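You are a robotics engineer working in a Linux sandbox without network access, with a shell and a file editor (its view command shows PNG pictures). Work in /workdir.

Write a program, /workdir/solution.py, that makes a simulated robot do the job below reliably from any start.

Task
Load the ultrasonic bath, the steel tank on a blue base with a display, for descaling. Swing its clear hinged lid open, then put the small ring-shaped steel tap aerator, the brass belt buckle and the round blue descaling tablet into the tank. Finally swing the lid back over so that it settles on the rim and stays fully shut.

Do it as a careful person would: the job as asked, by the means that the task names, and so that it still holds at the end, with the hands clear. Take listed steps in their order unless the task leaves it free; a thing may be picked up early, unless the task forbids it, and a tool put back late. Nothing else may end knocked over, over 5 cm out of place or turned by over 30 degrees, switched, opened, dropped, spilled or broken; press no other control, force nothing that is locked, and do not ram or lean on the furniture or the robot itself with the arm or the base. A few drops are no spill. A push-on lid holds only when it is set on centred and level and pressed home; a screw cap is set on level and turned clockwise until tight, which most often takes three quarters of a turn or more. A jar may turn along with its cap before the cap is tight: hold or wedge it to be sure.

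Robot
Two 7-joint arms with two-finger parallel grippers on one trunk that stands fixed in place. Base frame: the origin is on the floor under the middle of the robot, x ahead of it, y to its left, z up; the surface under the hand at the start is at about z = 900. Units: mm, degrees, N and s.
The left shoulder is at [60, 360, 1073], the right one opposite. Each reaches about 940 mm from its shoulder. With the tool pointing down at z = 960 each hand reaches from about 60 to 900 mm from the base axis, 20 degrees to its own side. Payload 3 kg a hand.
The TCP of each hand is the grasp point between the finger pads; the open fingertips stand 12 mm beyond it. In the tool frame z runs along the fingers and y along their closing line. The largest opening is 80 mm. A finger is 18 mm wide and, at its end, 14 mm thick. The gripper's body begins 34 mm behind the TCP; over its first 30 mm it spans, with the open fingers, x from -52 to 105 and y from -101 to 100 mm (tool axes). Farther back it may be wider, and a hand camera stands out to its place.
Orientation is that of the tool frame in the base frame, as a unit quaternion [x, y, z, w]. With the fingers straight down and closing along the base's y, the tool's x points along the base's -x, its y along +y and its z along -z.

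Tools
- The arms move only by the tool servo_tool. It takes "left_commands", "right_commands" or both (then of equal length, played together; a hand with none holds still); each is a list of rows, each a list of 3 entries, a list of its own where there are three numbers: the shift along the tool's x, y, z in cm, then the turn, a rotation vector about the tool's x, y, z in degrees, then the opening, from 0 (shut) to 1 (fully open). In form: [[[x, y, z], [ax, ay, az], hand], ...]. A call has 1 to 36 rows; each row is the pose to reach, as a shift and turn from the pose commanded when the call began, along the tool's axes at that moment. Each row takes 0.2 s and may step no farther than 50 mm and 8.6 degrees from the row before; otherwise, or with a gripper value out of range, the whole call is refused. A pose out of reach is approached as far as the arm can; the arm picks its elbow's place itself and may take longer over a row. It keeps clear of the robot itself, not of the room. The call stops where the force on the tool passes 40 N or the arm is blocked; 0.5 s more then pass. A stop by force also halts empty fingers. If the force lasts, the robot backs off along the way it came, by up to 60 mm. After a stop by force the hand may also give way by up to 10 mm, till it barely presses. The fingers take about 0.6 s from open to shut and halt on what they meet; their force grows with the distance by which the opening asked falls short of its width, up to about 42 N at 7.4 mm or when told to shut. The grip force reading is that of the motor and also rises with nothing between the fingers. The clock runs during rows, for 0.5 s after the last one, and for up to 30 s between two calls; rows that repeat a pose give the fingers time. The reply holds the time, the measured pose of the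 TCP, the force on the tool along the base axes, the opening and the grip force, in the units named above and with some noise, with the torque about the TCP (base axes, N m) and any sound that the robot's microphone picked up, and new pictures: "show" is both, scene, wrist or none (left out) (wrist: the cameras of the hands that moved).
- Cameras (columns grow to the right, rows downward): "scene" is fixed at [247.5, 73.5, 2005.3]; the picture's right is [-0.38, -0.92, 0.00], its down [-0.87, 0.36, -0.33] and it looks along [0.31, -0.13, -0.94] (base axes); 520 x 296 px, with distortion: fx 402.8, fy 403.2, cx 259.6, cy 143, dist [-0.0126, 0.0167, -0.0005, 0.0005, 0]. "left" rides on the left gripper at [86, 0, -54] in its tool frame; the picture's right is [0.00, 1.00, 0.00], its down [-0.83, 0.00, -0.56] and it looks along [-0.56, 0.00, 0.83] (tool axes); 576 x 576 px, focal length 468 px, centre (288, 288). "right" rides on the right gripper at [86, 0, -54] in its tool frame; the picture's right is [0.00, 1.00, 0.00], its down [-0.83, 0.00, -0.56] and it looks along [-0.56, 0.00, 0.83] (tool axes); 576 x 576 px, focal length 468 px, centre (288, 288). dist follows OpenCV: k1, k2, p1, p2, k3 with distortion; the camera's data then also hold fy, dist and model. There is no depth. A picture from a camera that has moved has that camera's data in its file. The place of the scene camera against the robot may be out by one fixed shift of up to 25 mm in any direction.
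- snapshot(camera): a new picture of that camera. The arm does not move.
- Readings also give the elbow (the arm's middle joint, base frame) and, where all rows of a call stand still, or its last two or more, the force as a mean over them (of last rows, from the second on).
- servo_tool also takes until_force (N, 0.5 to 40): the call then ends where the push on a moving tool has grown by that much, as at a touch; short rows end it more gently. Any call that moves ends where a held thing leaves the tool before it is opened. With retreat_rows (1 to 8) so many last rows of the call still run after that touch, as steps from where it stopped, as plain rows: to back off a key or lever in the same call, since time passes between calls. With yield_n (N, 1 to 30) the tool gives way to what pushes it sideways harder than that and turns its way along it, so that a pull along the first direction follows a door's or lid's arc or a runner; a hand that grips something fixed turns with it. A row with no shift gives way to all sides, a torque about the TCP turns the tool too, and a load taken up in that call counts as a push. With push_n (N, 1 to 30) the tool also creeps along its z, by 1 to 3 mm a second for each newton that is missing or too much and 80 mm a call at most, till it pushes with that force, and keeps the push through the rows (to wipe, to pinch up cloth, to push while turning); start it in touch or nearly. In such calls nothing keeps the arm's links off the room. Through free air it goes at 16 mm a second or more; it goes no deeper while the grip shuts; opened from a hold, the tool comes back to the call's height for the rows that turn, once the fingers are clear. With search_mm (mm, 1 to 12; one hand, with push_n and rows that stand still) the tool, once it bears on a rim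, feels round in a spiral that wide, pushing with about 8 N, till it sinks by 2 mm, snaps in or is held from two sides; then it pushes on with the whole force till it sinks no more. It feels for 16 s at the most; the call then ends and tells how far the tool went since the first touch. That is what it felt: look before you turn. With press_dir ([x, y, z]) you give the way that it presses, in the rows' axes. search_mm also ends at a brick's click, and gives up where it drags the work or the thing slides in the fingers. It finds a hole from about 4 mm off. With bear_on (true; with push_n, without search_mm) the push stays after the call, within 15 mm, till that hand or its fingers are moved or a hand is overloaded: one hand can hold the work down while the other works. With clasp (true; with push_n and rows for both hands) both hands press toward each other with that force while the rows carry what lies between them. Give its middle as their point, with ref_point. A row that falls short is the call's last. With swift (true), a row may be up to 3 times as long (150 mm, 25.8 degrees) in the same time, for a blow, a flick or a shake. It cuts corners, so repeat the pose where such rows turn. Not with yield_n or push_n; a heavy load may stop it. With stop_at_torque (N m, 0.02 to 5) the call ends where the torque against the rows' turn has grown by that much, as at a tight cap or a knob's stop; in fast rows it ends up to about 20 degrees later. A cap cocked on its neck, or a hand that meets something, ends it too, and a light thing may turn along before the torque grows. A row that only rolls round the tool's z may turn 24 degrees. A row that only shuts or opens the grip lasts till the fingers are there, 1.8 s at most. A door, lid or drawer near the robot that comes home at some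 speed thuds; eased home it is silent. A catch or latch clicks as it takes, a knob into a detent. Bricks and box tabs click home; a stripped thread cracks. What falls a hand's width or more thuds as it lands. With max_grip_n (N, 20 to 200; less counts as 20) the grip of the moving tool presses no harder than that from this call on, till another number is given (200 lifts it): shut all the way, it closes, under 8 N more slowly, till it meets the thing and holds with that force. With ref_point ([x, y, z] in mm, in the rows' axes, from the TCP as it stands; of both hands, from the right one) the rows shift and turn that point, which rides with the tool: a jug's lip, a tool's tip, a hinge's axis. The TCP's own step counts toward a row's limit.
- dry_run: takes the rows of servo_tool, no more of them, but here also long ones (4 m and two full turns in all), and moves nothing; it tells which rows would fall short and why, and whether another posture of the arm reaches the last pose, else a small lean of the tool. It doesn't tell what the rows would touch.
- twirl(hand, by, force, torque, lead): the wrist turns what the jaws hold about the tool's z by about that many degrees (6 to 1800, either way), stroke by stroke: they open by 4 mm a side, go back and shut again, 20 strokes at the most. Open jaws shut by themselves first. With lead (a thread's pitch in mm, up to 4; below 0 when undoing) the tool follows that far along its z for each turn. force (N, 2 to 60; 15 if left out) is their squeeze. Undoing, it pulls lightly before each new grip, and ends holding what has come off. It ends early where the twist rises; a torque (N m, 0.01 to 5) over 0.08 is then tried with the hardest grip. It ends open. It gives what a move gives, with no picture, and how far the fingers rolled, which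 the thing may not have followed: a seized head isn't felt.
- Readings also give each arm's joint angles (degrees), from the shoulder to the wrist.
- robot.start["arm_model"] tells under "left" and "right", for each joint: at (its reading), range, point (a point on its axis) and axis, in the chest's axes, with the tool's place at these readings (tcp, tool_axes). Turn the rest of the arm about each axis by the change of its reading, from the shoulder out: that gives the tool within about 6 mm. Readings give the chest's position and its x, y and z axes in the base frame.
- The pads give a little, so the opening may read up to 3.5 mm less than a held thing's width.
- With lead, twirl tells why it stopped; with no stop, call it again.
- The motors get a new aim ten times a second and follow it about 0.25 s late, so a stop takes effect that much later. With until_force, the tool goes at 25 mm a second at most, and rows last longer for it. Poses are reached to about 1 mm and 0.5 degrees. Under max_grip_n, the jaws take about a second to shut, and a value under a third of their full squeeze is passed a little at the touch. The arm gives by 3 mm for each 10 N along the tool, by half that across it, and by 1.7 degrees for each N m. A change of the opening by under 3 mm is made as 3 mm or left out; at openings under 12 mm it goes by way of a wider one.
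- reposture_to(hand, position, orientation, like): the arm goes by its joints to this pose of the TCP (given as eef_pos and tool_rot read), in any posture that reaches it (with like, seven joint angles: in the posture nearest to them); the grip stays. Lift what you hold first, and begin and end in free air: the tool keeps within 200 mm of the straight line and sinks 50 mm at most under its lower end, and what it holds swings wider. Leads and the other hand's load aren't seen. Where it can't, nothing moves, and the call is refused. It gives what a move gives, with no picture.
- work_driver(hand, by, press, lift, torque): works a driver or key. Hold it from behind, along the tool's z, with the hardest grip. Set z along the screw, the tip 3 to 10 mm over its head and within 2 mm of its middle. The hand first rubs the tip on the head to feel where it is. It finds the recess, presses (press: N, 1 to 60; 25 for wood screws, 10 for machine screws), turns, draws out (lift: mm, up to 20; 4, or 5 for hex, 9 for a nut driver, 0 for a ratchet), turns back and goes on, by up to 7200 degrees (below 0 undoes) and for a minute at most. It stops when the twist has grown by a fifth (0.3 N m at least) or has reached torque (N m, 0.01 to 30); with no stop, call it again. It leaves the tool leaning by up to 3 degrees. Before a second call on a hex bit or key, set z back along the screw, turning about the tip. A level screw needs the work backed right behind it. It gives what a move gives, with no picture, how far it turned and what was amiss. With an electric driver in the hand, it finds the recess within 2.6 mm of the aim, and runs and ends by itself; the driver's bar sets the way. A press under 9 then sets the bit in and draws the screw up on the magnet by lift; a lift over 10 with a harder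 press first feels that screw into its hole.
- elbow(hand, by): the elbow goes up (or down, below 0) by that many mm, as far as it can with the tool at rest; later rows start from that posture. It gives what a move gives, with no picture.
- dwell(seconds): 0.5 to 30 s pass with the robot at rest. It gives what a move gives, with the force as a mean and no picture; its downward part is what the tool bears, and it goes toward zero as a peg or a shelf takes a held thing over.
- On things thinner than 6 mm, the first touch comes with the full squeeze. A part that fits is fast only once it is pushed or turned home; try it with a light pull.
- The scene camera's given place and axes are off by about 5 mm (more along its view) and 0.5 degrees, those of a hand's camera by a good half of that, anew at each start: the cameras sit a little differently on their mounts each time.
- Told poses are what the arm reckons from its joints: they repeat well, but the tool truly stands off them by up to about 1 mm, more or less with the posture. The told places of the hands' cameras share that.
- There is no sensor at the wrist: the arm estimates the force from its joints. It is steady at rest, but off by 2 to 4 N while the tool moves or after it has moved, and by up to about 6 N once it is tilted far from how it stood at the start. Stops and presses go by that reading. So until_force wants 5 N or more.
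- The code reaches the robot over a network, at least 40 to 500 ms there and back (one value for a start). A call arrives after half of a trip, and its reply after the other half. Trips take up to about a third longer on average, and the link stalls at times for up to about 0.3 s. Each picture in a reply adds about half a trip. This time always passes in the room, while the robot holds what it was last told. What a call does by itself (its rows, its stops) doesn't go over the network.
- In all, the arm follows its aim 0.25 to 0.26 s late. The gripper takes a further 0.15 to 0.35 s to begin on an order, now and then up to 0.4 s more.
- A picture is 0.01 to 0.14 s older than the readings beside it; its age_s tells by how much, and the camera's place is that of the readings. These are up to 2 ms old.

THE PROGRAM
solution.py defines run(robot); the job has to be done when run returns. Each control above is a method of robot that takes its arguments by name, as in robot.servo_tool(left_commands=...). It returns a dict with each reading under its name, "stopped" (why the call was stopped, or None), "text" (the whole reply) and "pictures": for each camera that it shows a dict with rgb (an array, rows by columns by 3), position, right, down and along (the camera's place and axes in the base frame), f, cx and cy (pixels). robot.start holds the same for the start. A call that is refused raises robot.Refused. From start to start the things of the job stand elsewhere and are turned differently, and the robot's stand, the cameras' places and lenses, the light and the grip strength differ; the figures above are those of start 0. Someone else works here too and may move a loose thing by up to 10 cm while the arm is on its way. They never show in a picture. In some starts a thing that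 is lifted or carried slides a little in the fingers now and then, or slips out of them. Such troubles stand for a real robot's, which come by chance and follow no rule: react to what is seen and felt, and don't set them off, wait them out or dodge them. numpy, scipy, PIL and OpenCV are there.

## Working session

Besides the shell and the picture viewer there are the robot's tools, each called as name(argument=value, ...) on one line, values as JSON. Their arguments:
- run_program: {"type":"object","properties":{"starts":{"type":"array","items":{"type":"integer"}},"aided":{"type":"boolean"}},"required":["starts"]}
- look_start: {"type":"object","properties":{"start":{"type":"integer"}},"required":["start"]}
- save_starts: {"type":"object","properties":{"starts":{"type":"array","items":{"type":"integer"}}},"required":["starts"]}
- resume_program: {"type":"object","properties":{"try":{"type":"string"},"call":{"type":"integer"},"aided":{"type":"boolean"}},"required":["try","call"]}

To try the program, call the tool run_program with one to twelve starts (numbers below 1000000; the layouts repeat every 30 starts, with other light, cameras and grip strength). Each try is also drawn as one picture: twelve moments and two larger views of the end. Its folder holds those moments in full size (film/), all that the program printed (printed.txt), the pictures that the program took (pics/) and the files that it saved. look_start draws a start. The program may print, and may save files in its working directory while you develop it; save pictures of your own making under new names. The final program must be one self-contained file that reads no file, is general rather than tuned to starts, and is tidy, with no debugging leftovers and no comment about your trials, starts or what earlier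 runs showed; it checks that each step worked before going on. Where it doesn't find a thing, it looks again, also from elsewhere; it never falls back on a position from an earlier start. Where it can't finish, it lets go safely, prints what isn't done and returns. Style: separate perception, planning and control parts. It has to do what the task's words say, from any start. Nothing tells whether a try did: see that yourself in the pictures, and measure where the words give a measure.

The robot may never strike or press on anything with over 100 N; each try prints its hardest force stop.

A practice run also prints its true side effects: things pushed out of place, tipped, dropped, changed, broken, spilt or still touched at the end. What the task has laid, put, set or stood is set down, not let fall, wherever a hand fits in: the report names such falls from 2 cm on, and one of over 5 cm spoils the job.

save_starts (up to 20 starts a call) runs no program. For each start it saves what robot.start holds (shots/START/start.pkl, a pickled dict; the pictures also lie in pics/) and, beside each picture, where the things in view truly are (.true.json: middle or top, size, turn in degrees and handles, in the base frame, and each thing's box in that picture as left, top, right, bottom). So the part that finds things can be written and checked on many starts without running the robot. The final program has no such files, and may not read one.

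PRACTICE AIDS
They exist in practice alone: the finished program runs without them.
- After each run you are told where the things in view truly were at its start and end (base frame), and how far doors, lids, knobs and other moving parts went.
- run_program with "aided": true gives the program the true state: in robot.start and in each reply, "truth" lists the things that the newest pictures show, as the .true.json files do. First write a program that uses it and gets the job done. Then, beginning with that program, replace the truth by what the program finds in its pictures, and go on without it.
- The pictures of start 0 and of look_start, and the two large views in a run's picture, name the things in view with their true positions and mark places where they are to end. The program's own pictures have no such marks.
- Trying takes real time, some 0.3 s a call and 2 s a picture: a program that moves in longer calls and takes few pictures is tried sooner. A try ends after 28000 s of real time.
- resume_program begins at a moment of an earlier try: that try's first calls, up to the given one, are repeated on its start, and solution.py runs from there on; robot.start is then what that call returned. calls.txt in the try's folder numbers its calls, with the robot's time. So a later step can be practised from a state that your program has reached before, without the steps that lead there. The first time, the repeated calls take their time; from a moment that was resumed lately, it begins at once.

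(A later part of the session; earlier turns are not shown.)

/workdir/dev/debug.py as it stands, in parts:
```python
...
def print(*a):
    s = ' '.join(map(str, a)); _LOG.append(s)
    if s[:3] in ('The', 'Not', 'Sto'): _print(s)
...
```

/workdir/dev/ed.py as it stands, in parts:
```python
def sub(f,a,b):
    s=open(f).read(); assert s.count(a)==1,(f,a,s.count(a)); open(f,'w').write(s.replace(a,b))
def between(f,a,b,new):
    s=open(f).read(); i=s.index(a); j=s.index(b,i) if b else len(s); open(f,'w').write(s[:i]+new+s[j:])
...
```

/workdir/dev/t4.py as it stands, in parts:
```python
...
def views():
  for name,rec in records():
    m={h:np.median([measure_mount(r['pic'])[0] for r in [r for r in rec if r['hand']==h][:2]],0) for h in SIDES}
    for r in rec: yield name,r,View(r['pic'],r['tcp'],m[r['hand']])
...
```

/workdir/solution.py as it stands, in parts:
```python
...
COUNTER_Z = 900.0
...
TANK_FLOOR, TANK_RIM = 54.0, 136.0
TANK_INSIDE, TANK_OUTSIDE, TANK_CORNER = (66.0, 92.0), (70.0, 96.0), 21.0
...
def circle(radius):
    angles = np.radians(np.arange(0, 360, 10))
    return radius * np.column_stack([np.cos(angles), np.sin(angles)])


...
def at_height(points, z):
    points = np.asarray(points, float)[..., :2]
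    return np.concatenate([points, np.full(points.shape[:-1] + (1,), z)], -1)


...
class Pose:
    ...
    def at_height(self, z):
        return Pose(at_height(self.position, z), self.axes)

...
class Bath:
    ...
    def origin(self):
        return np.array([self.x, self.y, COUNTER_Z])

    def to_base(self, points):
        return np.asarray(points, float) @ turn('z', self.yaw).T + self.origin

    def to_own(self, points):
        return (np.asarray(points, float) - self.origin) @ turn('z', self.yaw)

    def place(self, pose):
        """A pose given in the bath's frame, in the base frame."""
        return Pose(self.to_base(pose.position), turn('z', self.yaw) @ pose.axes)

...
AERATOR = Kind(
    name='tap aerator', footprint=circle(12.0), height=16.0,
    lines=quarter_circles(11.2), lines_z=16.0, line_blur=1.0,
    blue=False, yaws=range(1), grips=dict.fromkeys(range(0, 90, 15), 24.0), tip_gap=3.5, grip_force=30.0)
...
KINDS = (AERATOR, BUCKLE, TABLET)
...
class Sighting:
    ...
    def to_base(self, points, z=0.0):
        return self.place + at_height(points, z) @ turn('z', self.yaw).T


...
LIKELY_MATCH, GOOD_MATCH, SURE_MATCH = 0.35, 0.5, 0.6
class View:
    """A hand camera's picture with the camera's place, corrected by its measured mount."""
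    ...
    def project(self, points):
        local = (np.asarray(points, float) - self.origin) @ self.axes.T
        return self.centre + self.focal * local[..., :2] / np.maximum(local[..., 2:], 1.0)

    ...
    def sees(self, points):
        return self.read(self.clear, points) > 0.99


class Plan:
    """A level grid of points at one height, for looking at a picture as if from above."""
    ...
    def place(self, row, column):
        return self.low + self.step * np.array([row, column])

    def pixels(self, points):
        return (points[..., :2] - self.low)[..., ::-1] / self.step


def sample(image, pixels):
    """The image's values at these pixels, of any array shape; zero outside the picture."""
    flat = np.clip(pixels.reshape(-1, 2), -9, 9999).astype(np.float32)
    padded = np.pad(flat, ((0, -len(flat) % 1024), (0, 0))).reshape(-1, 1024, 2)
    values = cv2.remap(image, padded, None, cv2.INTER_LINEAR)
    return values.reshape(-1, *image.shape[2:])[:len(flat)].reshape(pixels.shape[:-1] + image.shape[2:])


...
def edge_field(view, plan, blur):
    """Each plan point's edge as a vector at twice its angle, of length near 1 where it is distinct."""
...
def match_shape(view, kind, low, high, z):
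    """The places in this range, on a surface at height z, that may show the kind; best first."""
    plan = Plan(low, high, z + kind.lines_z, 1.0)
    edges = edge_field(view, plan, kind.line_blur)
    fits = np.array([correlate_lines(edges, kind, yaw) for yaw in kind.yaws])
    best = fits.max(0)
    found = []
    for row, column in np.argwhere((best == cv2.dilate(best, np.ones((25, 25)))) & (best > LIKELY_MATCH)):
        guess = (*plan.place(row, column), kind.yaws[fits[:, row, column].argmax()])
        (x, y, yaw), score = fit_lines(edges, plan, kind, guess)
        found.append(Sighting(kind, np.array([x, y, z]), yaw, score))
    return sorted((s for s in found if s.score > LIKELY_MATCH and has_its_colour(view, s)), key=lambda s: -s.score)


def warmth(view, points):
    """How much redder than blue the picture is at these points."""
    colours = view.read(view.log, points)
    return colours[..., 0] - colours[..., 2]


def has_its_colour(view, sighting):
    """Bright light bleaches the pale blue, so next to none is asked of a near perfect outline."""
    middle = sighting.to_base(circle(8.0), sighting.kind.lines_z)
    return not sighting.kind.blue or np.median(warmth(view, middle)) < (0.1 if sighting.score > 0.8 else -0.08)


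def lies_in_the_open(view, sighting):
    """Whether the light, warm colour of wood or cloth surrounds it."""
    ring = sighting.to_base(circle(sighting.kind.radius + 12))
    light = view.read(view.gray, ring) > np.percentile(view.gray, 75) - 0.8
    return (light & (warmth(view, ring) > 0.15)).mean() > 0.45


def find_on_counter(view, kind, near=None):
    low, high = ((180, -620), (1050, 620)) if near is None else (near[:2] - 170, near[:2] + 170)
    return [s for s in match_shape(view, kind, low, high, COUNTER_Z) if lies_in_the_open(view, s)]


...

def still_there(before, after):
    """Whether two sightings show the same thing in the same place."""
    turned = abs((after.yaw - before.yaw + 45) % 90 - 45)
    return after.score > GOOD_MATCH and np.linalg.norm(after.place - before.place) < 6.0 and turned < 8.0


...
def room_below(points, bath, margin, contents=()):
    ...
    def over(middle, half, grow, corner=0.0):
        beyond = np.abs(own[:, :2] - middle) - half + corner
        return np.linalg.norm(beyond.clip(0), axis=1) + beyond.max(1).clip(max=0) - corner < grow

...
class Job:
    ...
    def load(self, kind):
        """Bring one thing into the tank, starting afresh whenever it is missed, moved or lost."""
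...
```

```bash
cd /workdir && cat src/e_ctrl.py src/f_job.py
```

```text
# ======================================================================================
# Control
# ======================================================================================

MAX_ROWS, ROW_TURN = 36, 7.0
STRAIGHT_ELBOW = 27.0


def subdivide(path, step):
    """The poses after the first along this path, at most one row's step and turn apart."""
    poses = []
    for a, b in zip(path, path[1:]):
        shift, swing = b.position - a.position, Rotation.from_matrix(a.axes.T @ b.axes).as_rotvec()
        count = max(1, math.ceil(np.linalg.norm(shift) / step), math.ceil(np.degrees(np.linalg.norm(swing)) / ROW_TURN))
        poses += [Pose(a.position + shift * share, a.axes @ Rotation.from_rotvec(swing * share).as_matrix())
                  for share in np.arange(1, count + 1) / count]
    return poses


class Arm:
    """One arm with its gripper and its camera."""

    def __init__(self, robot, hand):
        self.robot, self.hand = robot, hand
        self.reading = robot.start
        self.opening = FULL_OPENING
        self.easy_posture = self.joints
        self.mounts = [measure_mount(robot.start['pictures'][hand])]

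    @property
    def pose(self):
        return Pose(np.array(self.reading[f'{self.hand}_eef_pos'], float),
                    Rotation.from_quat(self.reading[f'{self.hand}_tool_rot']).as_matrix())

    @property
    def joints(self):
        return list(self.reading[f'{self.hand}_joint angles'])

    @property
    def width(self):
        return self.reading[f'{self.hand}_gripper_width']

    def rows(self, poses):
        here = self.pose
        return [[((pose.position - here.position) @ here.axes / 10).tolist(),
                 Rotation.from_matrix(here.axes.T @ pose.axes).as_rotvec(degrees=True).tolist(),
                 min(1.0, self.opening / FULL_OPENING)] for pose in poses]

    def servo(self, rows, **options):
        self.reading = self.robot.servo_tool(**{f'{self.hand}_commands': rows}, **options)

    def can_follow(self, *path):
        reply = self.robot.dry_run(**{f'{self.hand}_commands': self.rows(path)})
        return f'{self.hand} hand would fall short' not in reply

    def move(self, *path, step=40.0, touch=None):
        """Follow the path, stopping at a push of touch newtons. True if the hand got to its end."""
        if self.joints[3] < STRAIGHT_ELBOW:
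            self.bend_elbow()
        poses = subdivide([self.pose, *path], step)
        options = {} if touch is None else {'until_force': touch}
        for first in range(0, len(poses), MAX_ROWS - 1):
            part = poses[first:first + MAX_ROWS - 1]
            self.servo(self.rows(part + part[-1:]), **options)
            if self.reading['stopped'] or np.linalg.norm(self.pose.position - part[-1].position) > 6.0:
                return False
        return True

    def reposture(self, pose, like):
        with contextlib.suppress(self.robot.Refused):
            self.reading = self.robot.reposture_to(
                hand=self.hand, position=pose.position.tolist(),
                orientation=Rotation.from_matrix(pose.axes).as_quat().tolist(), like=like)

    def bend_elbow(self):
        """Rows can't draw back an arm that is stretched past its longest reach; its joints can."""
        bent = np.add(self.joints, (0, -20, 0, 40, 0, -20, 0))
        self.reposture(Pose(self.pose.position + (-20.0, 0.0, 0.0), self.pose.axes), bent.tolist())

    def set_fingers(self, opening, **options):
        self.opening = opening
        self.servo([[[0, 0, 0], [0, 0, 0], min(1.0, opening / FULL_OPENING)]] * 3, **options)

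    def grip(self, force):
        self.set_fingers(0.0, max_grip_n=force)

    def holds(self, widths):
        return self.opening == 0.0 and min(widths) - 8.0 < self.width < max(widths) + 5.0

    def look(self):
        picture = self.robot.snapshot(camera=self.hand)['pictures'][self.hand]
        if self.width > FULL_OPENING - 0.6 and len(self.mounts) < 4:
            self.mounts.append(measure_mount(picture))
        return View(picture, self.pose.position, max(self.mounts, key=lambda fit: fit[1])[0])

    def park(self):
        """Go out of the other arm's way, and unwind the joints if they have drifted far round."""
        goal = parked(self.hand)
        if np.linalg.norm(self.pose.position - goal.position) < 20.0:
            return
        self.move(goal)
        if abs(self.joints[0] - self.easy_posture[0]) > 60.0:
            self.reposture(goal, self.easy_posture)


# ======================================================================================
# The job
# ======================================================================================

ATTEMPTS = 8
LID_OPEN, LID_SHUT = 102.0, 0.0
LID_GRIP_N, LIGHT_TOUCH_N, BUMP_N = 20.0, 6.0, 9.0


class Failure(Exception):
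    """The job can't go on."""


class Slipped(Exception):
    """The carried thing has left the fingers."""


class Job:
    def __init__(self, robot):
        self.arms = {hand: Arm(robot, hand) for hand in SIDES}
        self.bath = None
        self.overviews = []     # the latest pictures of the whole counter
        self.contents = {}      # what has been seen in the tank, by kind
        self.blocked = []       # poses that met something on the way down

    # ---- Getting about

    def take(self, hand):
        """The arm to work with, once the other one is out of its way."""
        for other in self.arms.values():
            if other.hand != hand:
                other.park()
        return self.arms[hand]

    def look_from(self, arm, pose):
        pose = leaned_into_reach(arm.hand, pose)
        if not alike(pose, arm.pose, 5.0):
            arm.move(pose)
        return arm.look()

    def way_out(self, arm):
        """The path straight up, back from the open lid, and round to pointing down."""
        above = arm.pose.at_height(max(ENTRY_Z, arm.pose.position[2]))
        clear = short_of_lid(self.bath, above)
        return [above, clear, leaned_into_reach(arm.hand, Pose(clear.position, TOOL_DOWN))]

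    def look_round(self):
        """New pictures of the counter from one place after another, for as long as they are asked for."""
        for hand, place, tilt in OVERVIEWS:
            view = self.look_from(self.take(hand), Pose(np.array(place, float), tool_axes(0.0, tilt)))
            self.overviews = [view] + self.overviews[:2]
            yield view

    # ---- The bath and its lid

    def locate_bath(self):
        for view in self.look_round():
            self.bath = find_bath(view)
            if self.bath and any(self.bath_views(self.take(plan_lid(self.bath)[0]))):
                return
        raise Failure('the bath was not found')

    def bath_views(self, arm):
        """Pictures that show the bath, close ones first. Each brings its place up to date."""
        for pose in looks_at_bath(self.bath):
            view = self.look_from(arm, pose)
            bath = find_bath(view, self.bath)
            if bath:
                self.bath = bath
                yield view

    def swing_lid(self, target):
        def arrived(angle):
            return angle is not None and (angle < 1.5 if target == LID_SHUT else angle > target - 8.0)

        for _ in range(ATTEMPTS):
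            arm = self.take(plan_lid(self.bath)[0])
            angles = (measure_lid(view, self.bath) for view in self.bath_views(arm))
            rough = next((angle for angle in angles if angle is not None), None)
            if rough is None:
                self.locate_bath()
                continue
            tilt = plan_lid(self.bath)[1]
            angle = self.face_tab(arm, rough, tilt)
            if angle is not None and not arrived(angle):
                angle = self.face_tab(arm, self.move_tab(arm, angle, target, tilt), tilt)
            arm.move(leaned_into_reach(arm.hand, looks_at_bath(self.bath)[0]))
            if arrived(angle):
                return True
        return False

    def face_tab(self, arm, angle, tilt):
        """Stand off from where the tab is at this angle, and measure the angle from there."""
        arm.move(tab_pose(self.bath, angle, tilt).backed(90.0), step=25.0)
        return measure_lid(arm.look(), self.bath)

    def move_tab(self, arm, start, target, tilt):
        """Pinch the tab, lead it along its arc and let go. Returns the angle that the hand got to."""
        start = float(np.clip(start, LID_SHUT, LID_STOP))
        pinch = tab_pose(self.bath, start, tilt)
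        if arm.move(pinch.backed(30.0), step=20.0) and arm.move(pinch, step=5.0, touch=BUMP_N):
            arm.grip(LID_GRIP_N)
        if arm.holds([TAB_WIDTH]):
            opened = target != LID_SHUT and arm.move(*tab_arc(self.bath, start, target, tilt, 3.2))
            if not opened and arm.holds([TAB_WIDTH]):
                self.ease_lid_down(arm, tilt)
        arm.set_fingers(FULL_OPENING)
        return float(np.clip(self.bath.lid_angle(arm.pose.position), LID_SHUT, LID_STOP))

    def ease_lid_down(self, arm, tilt):
        """Lower the held lid, slowly at the last, until two touches in one place show the rim has it.

        The tab shifts a little between the pads as it pivots, so the rim is felt for."""
        def angle():
            return self.bath.lid_angle(arm.pose.position)

        if not arm.move(*tab_arc(self.bath, angle(), min(angle(), 9.0), tilt, 3.2)):
            return
        last_touch = math.inf
        for _ in range(5):
            arm.move(*tab_arc(self.bath, angle(), LID_SHUT - 4.0, tilt, 0.4), touch=LIGHT_TOUCH_N)
            if angle() < LID_SHUT - 3.0 or last_touch - angle() < 0.3:
                return
            last_touch = angle()

    # ---- The things

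    def guesses(self, kind, near):
        """Places where the thing may be: where it last was, then whatever wider looks show."""
        if near is not None:
            yield near
        known = [s for view in self.overviews for s in find_on_counter(view, kind) if s.score > GOOD_MATCH]
        if known:
            yield max(known, key=lambda s: s.score).place
        for view in self.look_round():
            yield from (s.place for s in find_on_counter(view, kind)[:2] if s.score > GOOD_MATCH)

    def locate(self, kind, near, rank):
        """The arm that is to fetch the thing, its close picture of it and the sighting; or None."""
        for guess in self.guesses(kind, near):
            for _ in range(3):
                arm = self.take(hands_by_nearness(guess, self.bath.origin)[rank])
                view = self.look_from(arm, look_at_thing(self.bath, guess))
                found = [s for s in find_on_counter(view, kind, guess) if s.score > GOOD_MATCH]
                if not found:
                    break
                if np.linalg.norm(found[0].place - guess) < 40.0:
                    if found[0].score > SURE_MATCH:
                        return arm, view, found[0]
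                    break
                guess = found[0].place
        return None

    def plan_transfer(self, arm, view, thing):
        """A grasp and a deposit that the arm can reach and that have not failed before; or None."""
        def untried(pose):
            return not any(alike(pose, other, 35.0) for other in self.blocked)

        grasps = [g for g in plan_grasps(arm.hand, thing, self.bath, Clutter(view, thing)) if untried(g.pose)]
        grasp = next((g for g in grasps[:15] if arm.can_follow(g.pose.at_height(TRAVEL_Z), g.pose)), None)
        if grasp is None:
            return None
        deposits = plan_deposits(arm.hand, thing, grasp, self.bath, list(self.contents.values()))
        for deposit in [d for d in deposits if untried(self.bath.place(d))][:60:3]:
            if arm.can_follow(*way_in(self.bath, deposit), self.bath.place(deposit)):
                return grasp, deposit
        return None

    def pick(self, arm, thing, grasp):
        """Go down onto the thing and grip it. True if it is held."""
        kind, above = thing.kind, grasp.pose.at_height(TRAVEL_Z)
        arm.opening = grasp.width + GRIP_PLAY
        if not (arm.move(short_of_lid(self.bath, above)) and arm.move(above, above.at_height(HOVER_Z), touch=BUMP_N)):
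            self.blocked.append(grasp.pose)
            return False
        again = next((s for s in find_on_counter(arm.look(), kind, thing.place) if still_there(thing, s)), None)
        if again is None:
            return False
        pose = Pose(grasp.pose.position + again.place - thing.place, grasp.pose.axes)
        grip_z = pose.position[2]
        if arm.move(pose.at_height(HOVER_Z - 10.0), pose.at_height(grip_z + 8.0), touch=LIGHT_TOUCH_N):
            arm.move(pose.at_height(grip_z if kind.tip_gap else grip_z - 5.0), step=2.0, touch=LIGHT_TOUCH_N)
        if arm.pose.position[2] > grip_z + 4.5:
            self.blocked.append(grasp.pose)
            return False
        arm.grip(kind.grip_force)
        if not arm.holds(kind.widths):
            arm.set_fingers(grasp.width + GRIP_PLAY)
        return arm.holds(kind.widths)

    def carry(self, arm, kind, *path, **options):
        arrived = arm.move(*path, **options)
        if not arrived:
            arm.grip(kind.grip_force)
        if not arm.holds(kind.widths):
            raise Slipped
        return arrived

    def put_in_tank(self, arm, kind, deposit):
        """Lower the held thing into the tank and let go of it there. False if the way was barred."""
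        look = leaned_into_reach(arm.hand, looks_at_bath(self.bath)[0])
        self.carry(arm, kind, *self.way_out(arm)[:2], look, step=30.0)
        if not any(self.bath_views(arm)):
            return False
        pose = self.bath.place(deposit)
        before_wall, *descent = way_in(self.bath, deposit)
        if self.carry(arm, kind, before_wall, step=25.0) and self.carry(arm, kind, *descent, step=11.0):
            self.carry(arm, kind, pose.at_height(pose.position[2] - 2.0), step=3.0, touch=LIGHT_TOUCH_N)
        if arm.pose.position[2] > pose.position[2] + 15.0:
            self.blocked.append(pose)
            return False
        arm.set_fingers(arm.width + RELEASE_PLAY + 1.5)
        arm.move(arm.pose.at_height(ENTRY_Z), step=10.0)
        return True

    def put_back(self, arm, kind, grasp):
        above = grasp.pose.at_height(TRAVEL_Z)
        self.carry(arm, kind, *self.way_out(arm), short_of_lid(self.bath, above), above, above.at_height(HOVER_Z))
        self.carry(arm, kind, grasp.pose.backed(-3.0), step=4.0, touch=LIGHT_TOUCH_N)
        arm.set_fingers(grasp.width + GRIP_PLAY)

    def withdraw(self, arm):
        above, *rest = self.way_out(arm)
        arm.move(above, step=25.0)
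        arm.opening = FULL_OPENING
        arm.move(*rest)

    def seen_in_tank(self, arm, kind):
        """Look into the tank from one side, then from the other, and note where things lie."""
        for side in (SIDES[arm.hand], -SIDES[arm.hand]):
            view = self.look_from(arm, look_into_tank(self.bath, side))
            self.withdraw(arm)
            for other in {kind, *self.contents}:
                sighting = find_in_tank(view, other, self.bath)
                if sighting:
                    self.contents[other] = sighting
            if kind in self.contents:
                return True
        return False

    def load(self, kind):
        """Bring one thing into the tank, starting afresh whenever it is missed, moved or lost."""
        near, rank = None, 0
        for _ in range(ATTEMPTS):
            found = self.locate(kind, near, rank)
            if found is None:
                break
            arm, view, thing = found
            near = thing.place
            transfer = self.plan_transfer(arm, view, thing)
            if transfer is None:
                rank = 1 - rank
                continue
            grasp, deposit = transfer
            picked = self.pick(arm, thing, grasp)
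            try:
                if picked and not self.put_in_tank(arm, kind, deposit):
                    self.put_back(arm, kind, grasp)
            except Slipped:
                print(f'The {kind.name} slipped out of the fingers.')
                near = at_height(arm.pose.position, COUNTER_Z)
            by_the_tank = np.linalg.norm(self.bath.to_own(arm.pose.position)[:2]) < 130.0
            self.withdraw(arm)
            if picked and by_the_tank and self.seen_in_tank(arm, kind):
                return True
        return self.seen_in_tank(self.take(plan_lid(self.bath)[0]), kind)

    # ---- The whole

    def work(self, undone):
        """Do the steps in their order, striking each from the list once it has been seen to be done."""
        self.locate_bath()
        if not self.swing_lid(LID_OPEN):
            raise Failure('the lid would not open')
        undone.remove('open the lid')
        for kind in KINDS:
            if self.load(kind):
                undone.remove(f'put in the {kind.name}')
        if self.swing_lid(LID_SHUT):
            undone.remove('shut the lid')

    def stand_clear(self):
        for arm in self.arms.values():
            if arm.opening < FULL_OPENING:
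                arm.set_fingers(min(FULL_OPENING, arm.width + RELEASE_PLAY))
                self.withdraw(arm)
            arm.park()


def run(robot):
    undone = ['open the lid', *(f'put in the {kind.name}' for kind in KINDS), 'shut the lid']
    job = Job(robot)
    try:
        job.work(undone)
    except (Failure, robot.Refused) as reason:
        print(f'Stopped: {reason}.')
    with contextlib.suppress(robot.Refused):
        job.stand_clear()
    print(f'Not done: {", ".join(undone)}.' if undone else 'The bath is loaded and its lid is shut.')
```

```bash
cd /workdir && cat dev/t14.py dev/drop.py dev/build.sh dev/sum.py dev/ed.py; ls dev runs; cat dev/tail*.py 2>/dev/null | head -80
```

```text
import sys,pickle,dataclasses,glob,cv2; sys.path.insert(0,'.')
import solution as S, numpy as np
from solution import *
def find_lumps(view, kind, low, high):
    plan = Plan(low, high, COUNTER_Z + kind.height / 2, 1.0)
    warm = (100 * cv2.GaussianBlur(warmth(view, plan.points), (0, 0), 1.0) + 50).clip(0, 255).astype(np.uint8)
    cold = (cv2.medianBlur(warm, 81) > warm + 14.0).astype(np.uint8)
    cold = cv2.morphologyEx(cold, cv2.MORPH_CLOSE, np.ones((7, 7)))
    edges = np.linalg.norm(edge_field(view, plan, 1.0), axis=-1)
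    found = []
    for contour in cv2.findContours(cold, cv2.RETR_EXTERNAL, cv2.CHAIN_APPROX_NONE)[0]:
        (column, row), radius = cv2.minEnclosingCircle(contour)
        lump = Sighting(kind, at_height(plan.place(row, column), COUNTER_Z), 0.0, 0.0)
        if 0.6 < radius / kind.radius < 1.35:
            around = np.vstack([lump.to_base(circle(kind.radius + gap)) for gap in (9, 13, 17)])
            inside = np.vstack([lump.to_base(circle(kind.radius * k)) for k in (.2,.4,.6,.8)])
            lump.score = (sample(edges, plan.pixels(inside)).mean(), sample(edges, plan.pixels(around)).mean(), radius, cv2.contourArea(contour)/radius**2/np.pi)
            if view.sees(at_height(around,911)).all() and lies_in_the_open(view,lump): found.append(lump)
    return found
k=dataclasses.replace(S.AERATOR,footprint=circle(14.5),height=22)
if __name__=='__main__':
  np.set_printoptions(precision=2,suppress=True)
  T=[];F=[];miss=0
  for r in ['016_start37']+[d[5:] for d in glob.glob('runs/01[24]_*')]:
    for i,v in enumerate(pickle.load(open(f'runs/{r}/views.pkl','rb'))):
        t=v['truth'].get('tap aerator'); 
        if not t or not ('locate' in v['tag'] or 'pick' in v['tag'] or r[:3]=='016') or 'bath_views' in v['tag']: continue
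        if r=='012_start33' and i>20: continue
        w=View(v['pic'],v['tcp'],v['mount']); c=np.array(t['centre'])
        L=find_lumps(w,k,(180,-620),(1050,620)); hit=[s for s in L if np.linalg.norm(s.place[:2]-c[:2])<12]
        if t['tilt']==90 and w.sees(c):
            if hit: T.append((*hit[0].score,np.linalg.norm(hit[0].place[:2]-c[:2])))
            else: print('miss',r,i,w.project(c).round())
        F+=[(*s.score,*s.place[:2],r[4:],i) for s in L if s not in hit] if 0 else [(*s.score,*s.place[:2],r[4:],i) for s in L if np.linalg.norm(s.place[:2]-c[:2])>=12]
  T=np.array(T); print(len(T),'min',T.min(0),'max',T.max(0))
  print(len(F))
  for f in sorted(F,key=lambda f:f[1]-f[0])[:12]: print(np.array(f[:6]),f[6:])

# ---------------- forced drops
_carry = Job.carry; _dropped = set()
def _cd(self, arm, kind, *path, **o):
    if kind not in _dropped:
        _dropped.add(kind)
        rng = np.random.default_rng(int(abs(sum(arm.joints)) * 1000))
        poses = subdivide([arm.pose, *path], 30.0)
        k = int(rng.integers(min(4, len(poses) - 1), len(poses)))
        rows = arm.rows(poses[:k + 1])
        rows[-1][2] = (arm.width + 8) / 80
        arm.opening = arm.width + 8
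        arm.servo(rows + [rows[-1]])
        _print('DROP', kind.name, arm.pose.position)
        arm.grip(30)
        raise Slipped
    return _carry(self, arm, kind, *path, **o)
Job.carry = _cd
#!/bin/bash
cd /workdir; cat src/[a-f]_*.py > solution.py; [ "$1" = debug ] && cat dev/debug.py >> solution.py; python -m pyflakes solution.py 2>/dev/null; python -c "import solution" ; wc -l solution.py
import sys,re,glob
# brief view of logs: events that are out of the ordinary
for d in sorted(glob.glob(f'runs/{sys.argv[1]}_start*'),key=lambda s:int(s.split('start')[1])):
    try: L=open(d+'/log.txt').read().split('\n')
    except FileNotFoundError: print(d,'no log'); continue
    print('==',d[5:],len(L),'lines',sum(l.startswith('  view') for l in L),'views'); n=0
    for i,l in enumerate(L):
        usual='changed by as much' in l and (re.search(r' pick\S* n[67] ',l) or 'ease_lid' in l or re.search(r'carry<put_in_tank\S* n\d+ \[[^]]* 9[78]\d',l))
        odd=('heard' in l or 'left the tool' in l or 'out of reach' in l or 'blocked' in l or 'dry False' in l or l.startswith(('The ','Not','Sto')) and 'is loaded' not in l
             or ('stopped' in l and not usual) or (l.startswith('find_in_tank') and 'None, ' in l) or ('plan_grasps' in l and '(0, ' in l))
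        if odd and n<8: n+=1; print('  ',i,re.sub(r' q\[[^]]*\] el\d+','',l)[:200])
def sub(f,a,b):
    s=open(f).read(); assert s.count(a)==1,(f,a,s.count(a)); open(f,'w').write(s.replace(a,b))
def between(f,a,b,new):
    s=open(f).read(); i=s.index(a); j=s.index(b,i) if b else len(s); open(f,'w').write(s[:i]+new+s[j:])
A,B,P,D,C,J=['src/'+n+'.py' for n in ('a_head','b_perc1','c_perc2','d_plan','e_ctrl','f_job')]
dev:
build.sh
cal0.py
crop.py
data.py
debug.py
drop.py
e1.py
e2.py
e3.py
e4.py
e5.py
ed.py
held.py
kin.py
lib.py
lidtest.py
lietest.py
mont.py
moved.py
rect.py
sheet.py
sheet2.py
sum.py
t1.py
t10.py
t11.py
t12.py
t13.py
t14.py
t2.py
t3.py
t4.py
t5.py
t6.py
t7.py
t8.py
t9.py
vw.py

runs:
002_start0
003_start0
004_start0
005_start0
006_start1
006_start10
006_start2
006_start3
006_start4
006_start5
006_start6
006_start7
006_start8
006_start9
007_start0
007_start5
008_start0
008_start1
009_start10
009_start14
009_start4
009_start5
010_start35
011_start35
012_start30
012_start31
012_start32
012_start33
012_start35
012_start36
012_start37
012_start44
013_start33
014_start38
014_start39
014_start41
014_start42
014_start43
015_start38
015_start43
016_start37
```

```bash
cd /workdir && cat dev/debug.py; cat dev/lietest.py; cat dev/vw.py; sed -i "s/n\[67\] /n[678] /" dev/sum.py
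```

```text
# ---------------- debugging tail
import pickle as _pk, time as _time, inspect as _ins
np.set_printoptions(precision=1, suppress=True, linewidth=220)
_LOG = []; _print = print
def print(*a):
    s = ' '.join(map(str, a)); _LOG.append(s)
    if s[:3] in ('The', 'Not', 'Sto'): _print(s)
_T = {}; _VIEWS = []; _clock = [0]
_N = {'tap aerator': 'tap aerator', 'belt buckle': 'brass belt buckle', 'descaling tablet': 'descaling tablet'}
def _eul(R):
    y, t, r = Rotation.from_matrix(R @ TOOL_DOWN).as_euler('ZYX', degrees=True); return np.array([y, -t, r]).round()
def _note(r):
    for t in r.get('truth') or []: _T[t['name']] = t
def _who():
    return '<'.join(f.function for f in _ins.stack(0)[2:7] if not f.function.startswith(('_', '<')) and f.function not in ('move', 'servo', 'work', 'run'))
_servo = Arm.servo
def _s(self, rows, **o):
    _servo(self, rows, **o); r = self.reading; h = self.hand; _note(r); _clock[0] = r['time_s']
    extra = [l for l in r['text'].split('\n') if not l.startswith(('left_', 'right_', 'chest', 'time_s', 'left joints', 'right joints', 'truth'))]
    print(f"  t{r['time_s']:.0f} {h[0]} {_who()} n{len(rows)} {self.pose.position} {_eul(self.pose.axes)} F{r[h+'_contact_force']} w{self.width} q{np.round(self.joints).astype(int)} el{r[h+'_elbow'][2]:.0f} {str(extra)[:230] if extra else ''}")
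Arm.servo = _s
_look = Arm.look
def _l(self):
    snap = self.robot.snapshot
    class R:
        def snapshot(s, **k):
            r = snap(**k); _note(r); s.r = r; return r
    real, self.robot = self.robot, R()
    v = _look(self); pic = self.robot.r['pictures'][self.hand]; self.robot = real
    _VIEWS.append(dict(tag=_who(), hand=self.hand, pic=pic, tcp=self.pose.position, mount=max(self.mounts, key=lambda f: f[1])[0], truth=dict(_T), t=_clock[0]))
    print(f'  view {len(_VIEWS)-1}')
    return v
Arm.look = _l
_cf = Arm.can_follow
def _c(self, *p):
    ok = _cf(self, *p); print('  dry', ok, p[-1].position, _eul(p[-1].axes)); return ok
Arm.can_follow = _c
def _wrap(name, show):
    f = globals()[name]
    def g(*a, **k):
        t0 = _time.process_time(); r = f(*a, **k); print(f'{name} ({_time.process_time()-t0:.1f}s):', show(r, *a)); return r
    globals()[name] = g
def _sg(s): return s and f'{s.place} yaw{s.yaw:.0f} {s.score:.2f}'
def _tr(kind):
    t = _T.get(_N[kind.name]); return t and (t['centre'], t['yaw'], t['tilt'])
_wrap('find_bath', lambda r, *a: (r and np.array([r.x, r.y, r.yaw]), _T.get('ultrasonic bath lid', {}).get('pivot')))
_wrap('measure_lid', lambda r, *a: (r, _T.get('ultrasonic bath lid', {}).get('now')))
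_wrap('find_on_counter', lambda r, v, k, *a: (k.name, [_sg(s) for s in r[:2]], _tr(k)))
_wrap('find_in_tank', lambda r, v, k, *a: (k.name, _sg(r), _tr(k)))
_wrap('plan_grasps', lambda r, *a: (len(r), [(_eul(p.pose.axes), p.width) for p in r[:3]]))
_wrap('plan_deposits', lambda r, *a: (len(r), r and r[0].position))
_run = run
def run(robot):
    _note(robot.start)
    try: _run(robot)
    finally: _pk.dump(_VIEWS, open('views.pkl', 'wb')); open('log.txt', 'w').write('\n'.join(_LOG))

def run(robot):
    arm = Arm(robot, 'left'); Arm(robot, 'right').park(); bath = Bath(2000, 0, 0)
    def where(n='tap aerator'):
        arm.look(); t = _T[n]; return at_height(t['centre'], 900), t
    def down(p, axes, z):
        arm.move(Pose(at_height(p, 1000), axes)); arm.move(Pose(at_height(p, z + 10), axes)); arm.move(Pose(at_height(p, z), axes), step=3, touch=6)
    def up(): arm.move(arm.pose.at_height(1000))
    p, t = where()
    arm.opening = 50; down(p, tool_axes(0, 12), 915); arm.grip(30); up()
    spot = np.array([420., -130, 900]); axes = tool_axes(0, -55)
    down(spot, axes, 922); arm.set_fingers(50); up()
    for k in range(6):
        arm.opening = 80
        arm.move(look_at_thing(bath, spot)); p, t = where(); print('Stop', k, t['centre'], t['yaw'], t['tilt'])
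        arm.move(Pose(at_height(p + (20, 40, 0), 1330), tool_axes(0, -12))); arm.look()
        arm.opening = 49
        arm.move(Pose(at_height(p, 985), tool_axes(0))); arm.look()
        down(p, tool_axes(0), 915.5); arm.grip(30); print('Stop  w', arm.width); up()
        if k == 3: spot = np.array([330., 60, 900])
        down(spot, tool_axes(40), 916.5 + (k >= 3)); arm.set_fingers(50); up()
    for n, h in (('descaling tablet', 16), ('brass belt buckle', 8)):
        arm.opening = 80
        arm.move(look_at_thing(bath, at_height(_T[n]['centre'], 900))); p, t = where(n)
        arm.opening = 0; down(p, tool_axes(0), 912 + h - 4); z = arm.pose.position[2]
        for push in (6,):
            arm.servo(arm.rows(subdivide([arm.pose, Pose(arm.pose.position + (-50, 0, 0), arm.pose.axes)], 4.0)), push_n=push)
            up(); arm.move(look_at_thing(bath, p)); q, t = where(n); print('Stop drag', n, z, q - p, t['tilt'])
import sys,pickle,cv2,numpy as np
# vw.py cols size run:idx,idx ...
cols,size=int(sys.argv[1]),int(sys.argv[2]); ims=[]
for a in sys.argv[3:]:
    run,idx=a.split(':'); V=pickle.load(open(f'runs/{run}/views.pkl','rb'))
    for i in idx.split(','):
        im=cv2.resize(np.ascontiguousarray(V[int(i)]['pic']['rgb'][::-1,::-1,::-1]),(size,size),interpolation=cv2.INTER_AREA)
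        cv2.putText(im,f'{run} {i}',(3,size-6),0,.45,(0,0,255)); ims.append(im)
while len(ims)%cols: ims.append(np.zeros_like(ims[0]))
cv2.imwrite('view/m.jpg',np.vstack([np.hstack(ims[i:i+cols]) for i in range(0,len(ims),cols)]),[1,90])
```

```bash
cd /workdir && grep -l "left the tool" runs/*/log.txt runs/*/printed.txt 2>/dev/null | while read f; do echo $f; grep -B2 "left the tool" $f | sed 's/ q\[[^]]*\] el[0-9]*//' | cut -c1-150; done; python dev/t14.py
```

```text
runs/009_start14/log.txt
  t133 l carry<put_in_tank<load n9 [ 735.8  -12.4 1086.3] [ -0.   0. -21.] F[-1.2, 0.8, 0.1] w44.2 
  t137 l carry<put_in_tank<load n4 [735.5 -12.5 991.3] [ -0.   0. -21.] F[-0.6, 1.1, 1.3] w44.2 
  t139 l carry<put_in_tank<load n6 [735.1 -12.9 982.6] [ -0.   0. -21.] F[-0.6, 1.1, 1.6] w26.7 ['stopped in row 4 (left hand): the held thing left th
runs/011_start35/log.txt
  t11 l set_fingers<grip n3 [603.8   8.9 913. ] [-31.   0.   0.] F[0.4, -0.7, 2.0] w47.9 
  t12 l  n3 [603.9   9.  929.6] [-31.  -0.   0.] F[-0.8, -0.1, -0.3] w47.9 
  t14 l  n7 [604.1   8.7 930.6] [-31.   0.   3.] F[-0.1, 0.2, 1.2] w0.0 ['stopped in row 6 (left hand): the held thing left the tool; the commanded po
runs/015_start38/log.txt
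  t105 l move_tab<swing_lid n7 [ 809.1   19.6 1208.1] [-2. 50.  0.] F[-0.1, 1.4, -2.5] w79.8 
  t107 l set_fingers<grip<move_tab<swing_lid n3 [ 808.6   20.  1208.4] [-2. 50.  0.] F[1.1, 3.6, -1.5] w59.4 
  t112 l ease_lid_down<ease<move_tab<swing_lid n32 [ 650.8   23.7 1158.4] [-2. 47. -0.] F[1.8, 0.4, -0.7] w0.0 ['heard: thud', 'stopped in row 21 (lef
runs/007_start0/printed.txt
  t113 l pick<load n2 [560.8 100.8 913.3] [18. -0.  0.] F[-1.2, -1.7, -1.2] w67.9 
  t115 l set_fingers<grip<pick<load n3 [560.7 100.8 913.3] [18. -0.  0.] F[-1.2, -1.7, -1.1] w44.2 
  t118 l carry<put_in_tank<load n14 [ 560.8  101.2 1096.4] [18. -0.  0.] F[-0.6, -1.3, -0.3] w24.4 ['heard: thud', 'stopped in row 9 (left hand): the 
--
  dry True [733.3  37.4 982. ] [ -0.  -0. -21.]
  t171 l carry<put_in_tank<load n9 [ 733.1   37.1 1085.5] [ -0.  -0. -21.] F[-0.6, -1.9, 0.1] w44.2 
  t174 l carry<put_in_tank<load n4 [ 733.1   36.8 1014.1] [  0.  -0. -21.] F[-0.4, -2.1, 0.0] w24.6 ['stopped in row 3 (left hand): the held thing lef
miss 014_start39 9 [69. 51.]
24 min [0.55 0.09 9.86 0.56 0.41] max [ 0.76  0.19 17.1   0.75  4.22]
389
[   0.8     0.27   14.08    0.09  908.5  -199.  ] ('start33', 5)
[  0.81   0.29  18.51   0.09 396.5  408.5 ] ('start36', 1)
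[  0.81   0.31  13.83   0.22 946.5  159.  ] ('start37', 21)
[  0.77   0.3   11.51   0.18 492.5   92.5 ] ('start39', 12)
[  0.84   0.38  18.36   0.05 565.   245.  ] ('start43', 6)
[  0.62   0.16  14.53   0.05 438.5  187.  ] ('start37', 0)
[   0.78    0.32    9.96    0.18  354.   -144.5 ] ('start42', 0)
[   0.83    0.37    9.01    0.02  677.   -121.5 ] ('start42', 13)
[  0.62   0.16  12.04   0.05 442.   188.  ] ('start37', 6)
[   0.77    0.31    9.85    0.16  353.   -145.  ] ('start42', 5)
[  0.83   0.37  19.3    0.15 891.5  213.5 ] ('start41', 8)
[  0.83   0.37  18.82   0.15 936.   123.5 ] ('start42', 9)
```

```bash
cd /workdir && cat > dev/e6.py <<'EOF'
import sys; sys.path.insert(0,'dev')
from ed import *
between(P,'def find_on_counter','def still_there','''def match_lumps(view, kind, low, high):
    """Places that may show the kind lying on its side: compact patches of a cold colour on bare ground."""
    plan = Plan(low, high, COUNTER_Z + kind.radius, 1.0)
    warm = (100 * cv2.GaussianBlur(warmth(view, plan.points), (0, 0), 1.0) + 50).clip(0, 255).astype(np.uint8)
    cold = (cv2.medianBlur(warm, 81) > warm + 14.0).astype(np.uint8)
    cold = cv2.morphologyEx(cold, cv2.MORPH_CLOSE, np.ones((7, 7)))
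    edges = np.linalg.norm(edge_field(view, plan, 1.0), axis=-1)
    found = []
    for contour in cv2.findContours(cold, cv2.RETR_EXTERNAL, cv2.CHAIN_APPROX_NONE)[0]:
        (column, row), radius = cv2.minEnclosingCircle(contour)
        if not 0.7 < radius / kind.radius < 1.5 or cv2.contourArea(contour) < 0.45 * math.pi * radius ** 2:
            continue
        lump = Sighting(kind, at_height(plan.place(row, column), COUNTER_Z), 0.0, SURE_MATCH)
        inside, around = (lump.to_base(np.vstack([circle(k * kind.radius) for k in rings]), kind.radius)
                          for rings in ((0.25, 0.5, 0.75, 1.0), (2.0, 2.3, 2.6)))
        busy_inside, busy_around = (sample(edges, plan.pixels(points)).mean() for points in (inside, around))
        if view.sees(around).all() and busy_inside > 0.45 and busy_around < 0.24:
            found.append(lump)
    return found


def find_on_counter(view, kind, near=None, toppled=False):
    """Good sightings of the kind, best first; with toppled, also of it lying on its side."""
    low, high = ((180, -620), (1050, 620)) if near is None else (near[:2] - 170, near[:2] + 170)
    found = match_shape(view, kind, low, high, COUNTER_Z) + (match_lumps(view, kind, low, high) if toppled else [])
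    return sorted((s for s in found if lies_in_the_open(view, s)), key=lambda s: -s.score)


def find_in_tank(view, bath):
    """What is seen on the tank's floor, by kind. Where two kinds fit one place, the better fit has it."""
    middle, found = bath.origin[:2], {}
    matches = [s for kind in KINDS for s in match_shape(view, kind, middle - 130, middle + 130, COUNTER_Z + TANK_FLOOR)]
    for match in sorted(matches, key=lambda s: -s.score):
        inside = (np.abs(bath.to_own(match.place)[:2]) < np.subtract(TANK_INSIDE, 6)).all()
        if inside and all(np.linalg.norm(match.place - other.place) > 12.0 for other in found.values()):
            found.setdefault(match.kind, match)
    return found


''')
sub(P,'''    """The places in this range, on a surface at height z, that may show the kind; best first."""''','''    """The places in this range, on a surface at height z, that show the kind's lines and colour."""''')
sub(P,'''    return sorted((s for s in found if s.score > LIKELY_MATCH and has_its_colour(view, s)), key=lambda s: -s.score)''','''    return [s for s in found if s.score > GOOD_MATCH and has_its_colour(view, s)]''')
sub(P,'''    return after.score > GOOD_MATCH and np.linalg.norm''','''    return np.linalg.norm''')
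EOF
python dev/e6.py && dev/build.sh && cat > dev/t15.py <<'EOF'
import sys,pickle,glob; sys.path.insert(0,'.')
import solution as S, numpy as np
from solution import *
np.set_printoptions(precision=1,suppress=True)
T=[];F=[];n=0
for r in ['016_start37']+[d[5:] for d in glob.glob('runs/01[24]_*')]+[d[5:] for d in glob.glob('runs/009_*')]:
    for i,v in enumerate(pickle.load(open(f'runs/{r}/views.pkl','rb'))):
        t=v['truth'].get('tap aerator')
        if not t or not ('locate' in v['tag'] or 'pick' in v['tag'] or r[:3]=='016') or 'bath_views' in v['tag']: continue
        if r=='012_start33' and i>20: continue
        w=View(v['pic'],v['tcp'],v['mount']); c=np.array(t['centre']); n+=1
        L=[s for s in match_lumps(w,AERATOR,(180,-620),(1050,620)) if lies_in_the_open(w,s)]; hit=[s for s in L if np.linalg.norm(s.place[:2]-c[:2])<12]
        if t['tilt']==90 and w.sees(c):
            if hit: T.append(np.linalg.norm(hit[0].place[:2]-c[:2]))
            else: print('miss',r,i,w.project(c).round())
        for s in L:
            if np.linalg.norm(s.place[:2]-c[:2])>=12: print('false',r,i,s.place,[(k,np.array(q['centre'])) for k,q in v['truth'].items() if 'centre' in q and np.linalg.norm(np.array(q['centre'][:2])-s.place[:2])<40])
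print(n,len(T),np.array(T))
EOF
python dev/t15.py
```

```text
1111 solution.py
miss 014_start39 9 [69. 51.]
261 24 [1.9 1.5 1.8 3.1 0.9 4.1 1.1 1.8 2.5 2.5 0.2 3.5 1.7 1.6 3.  1.1 0.9 2.3
 1.5 1.8 1.6 1.  1.1 1.6]
```

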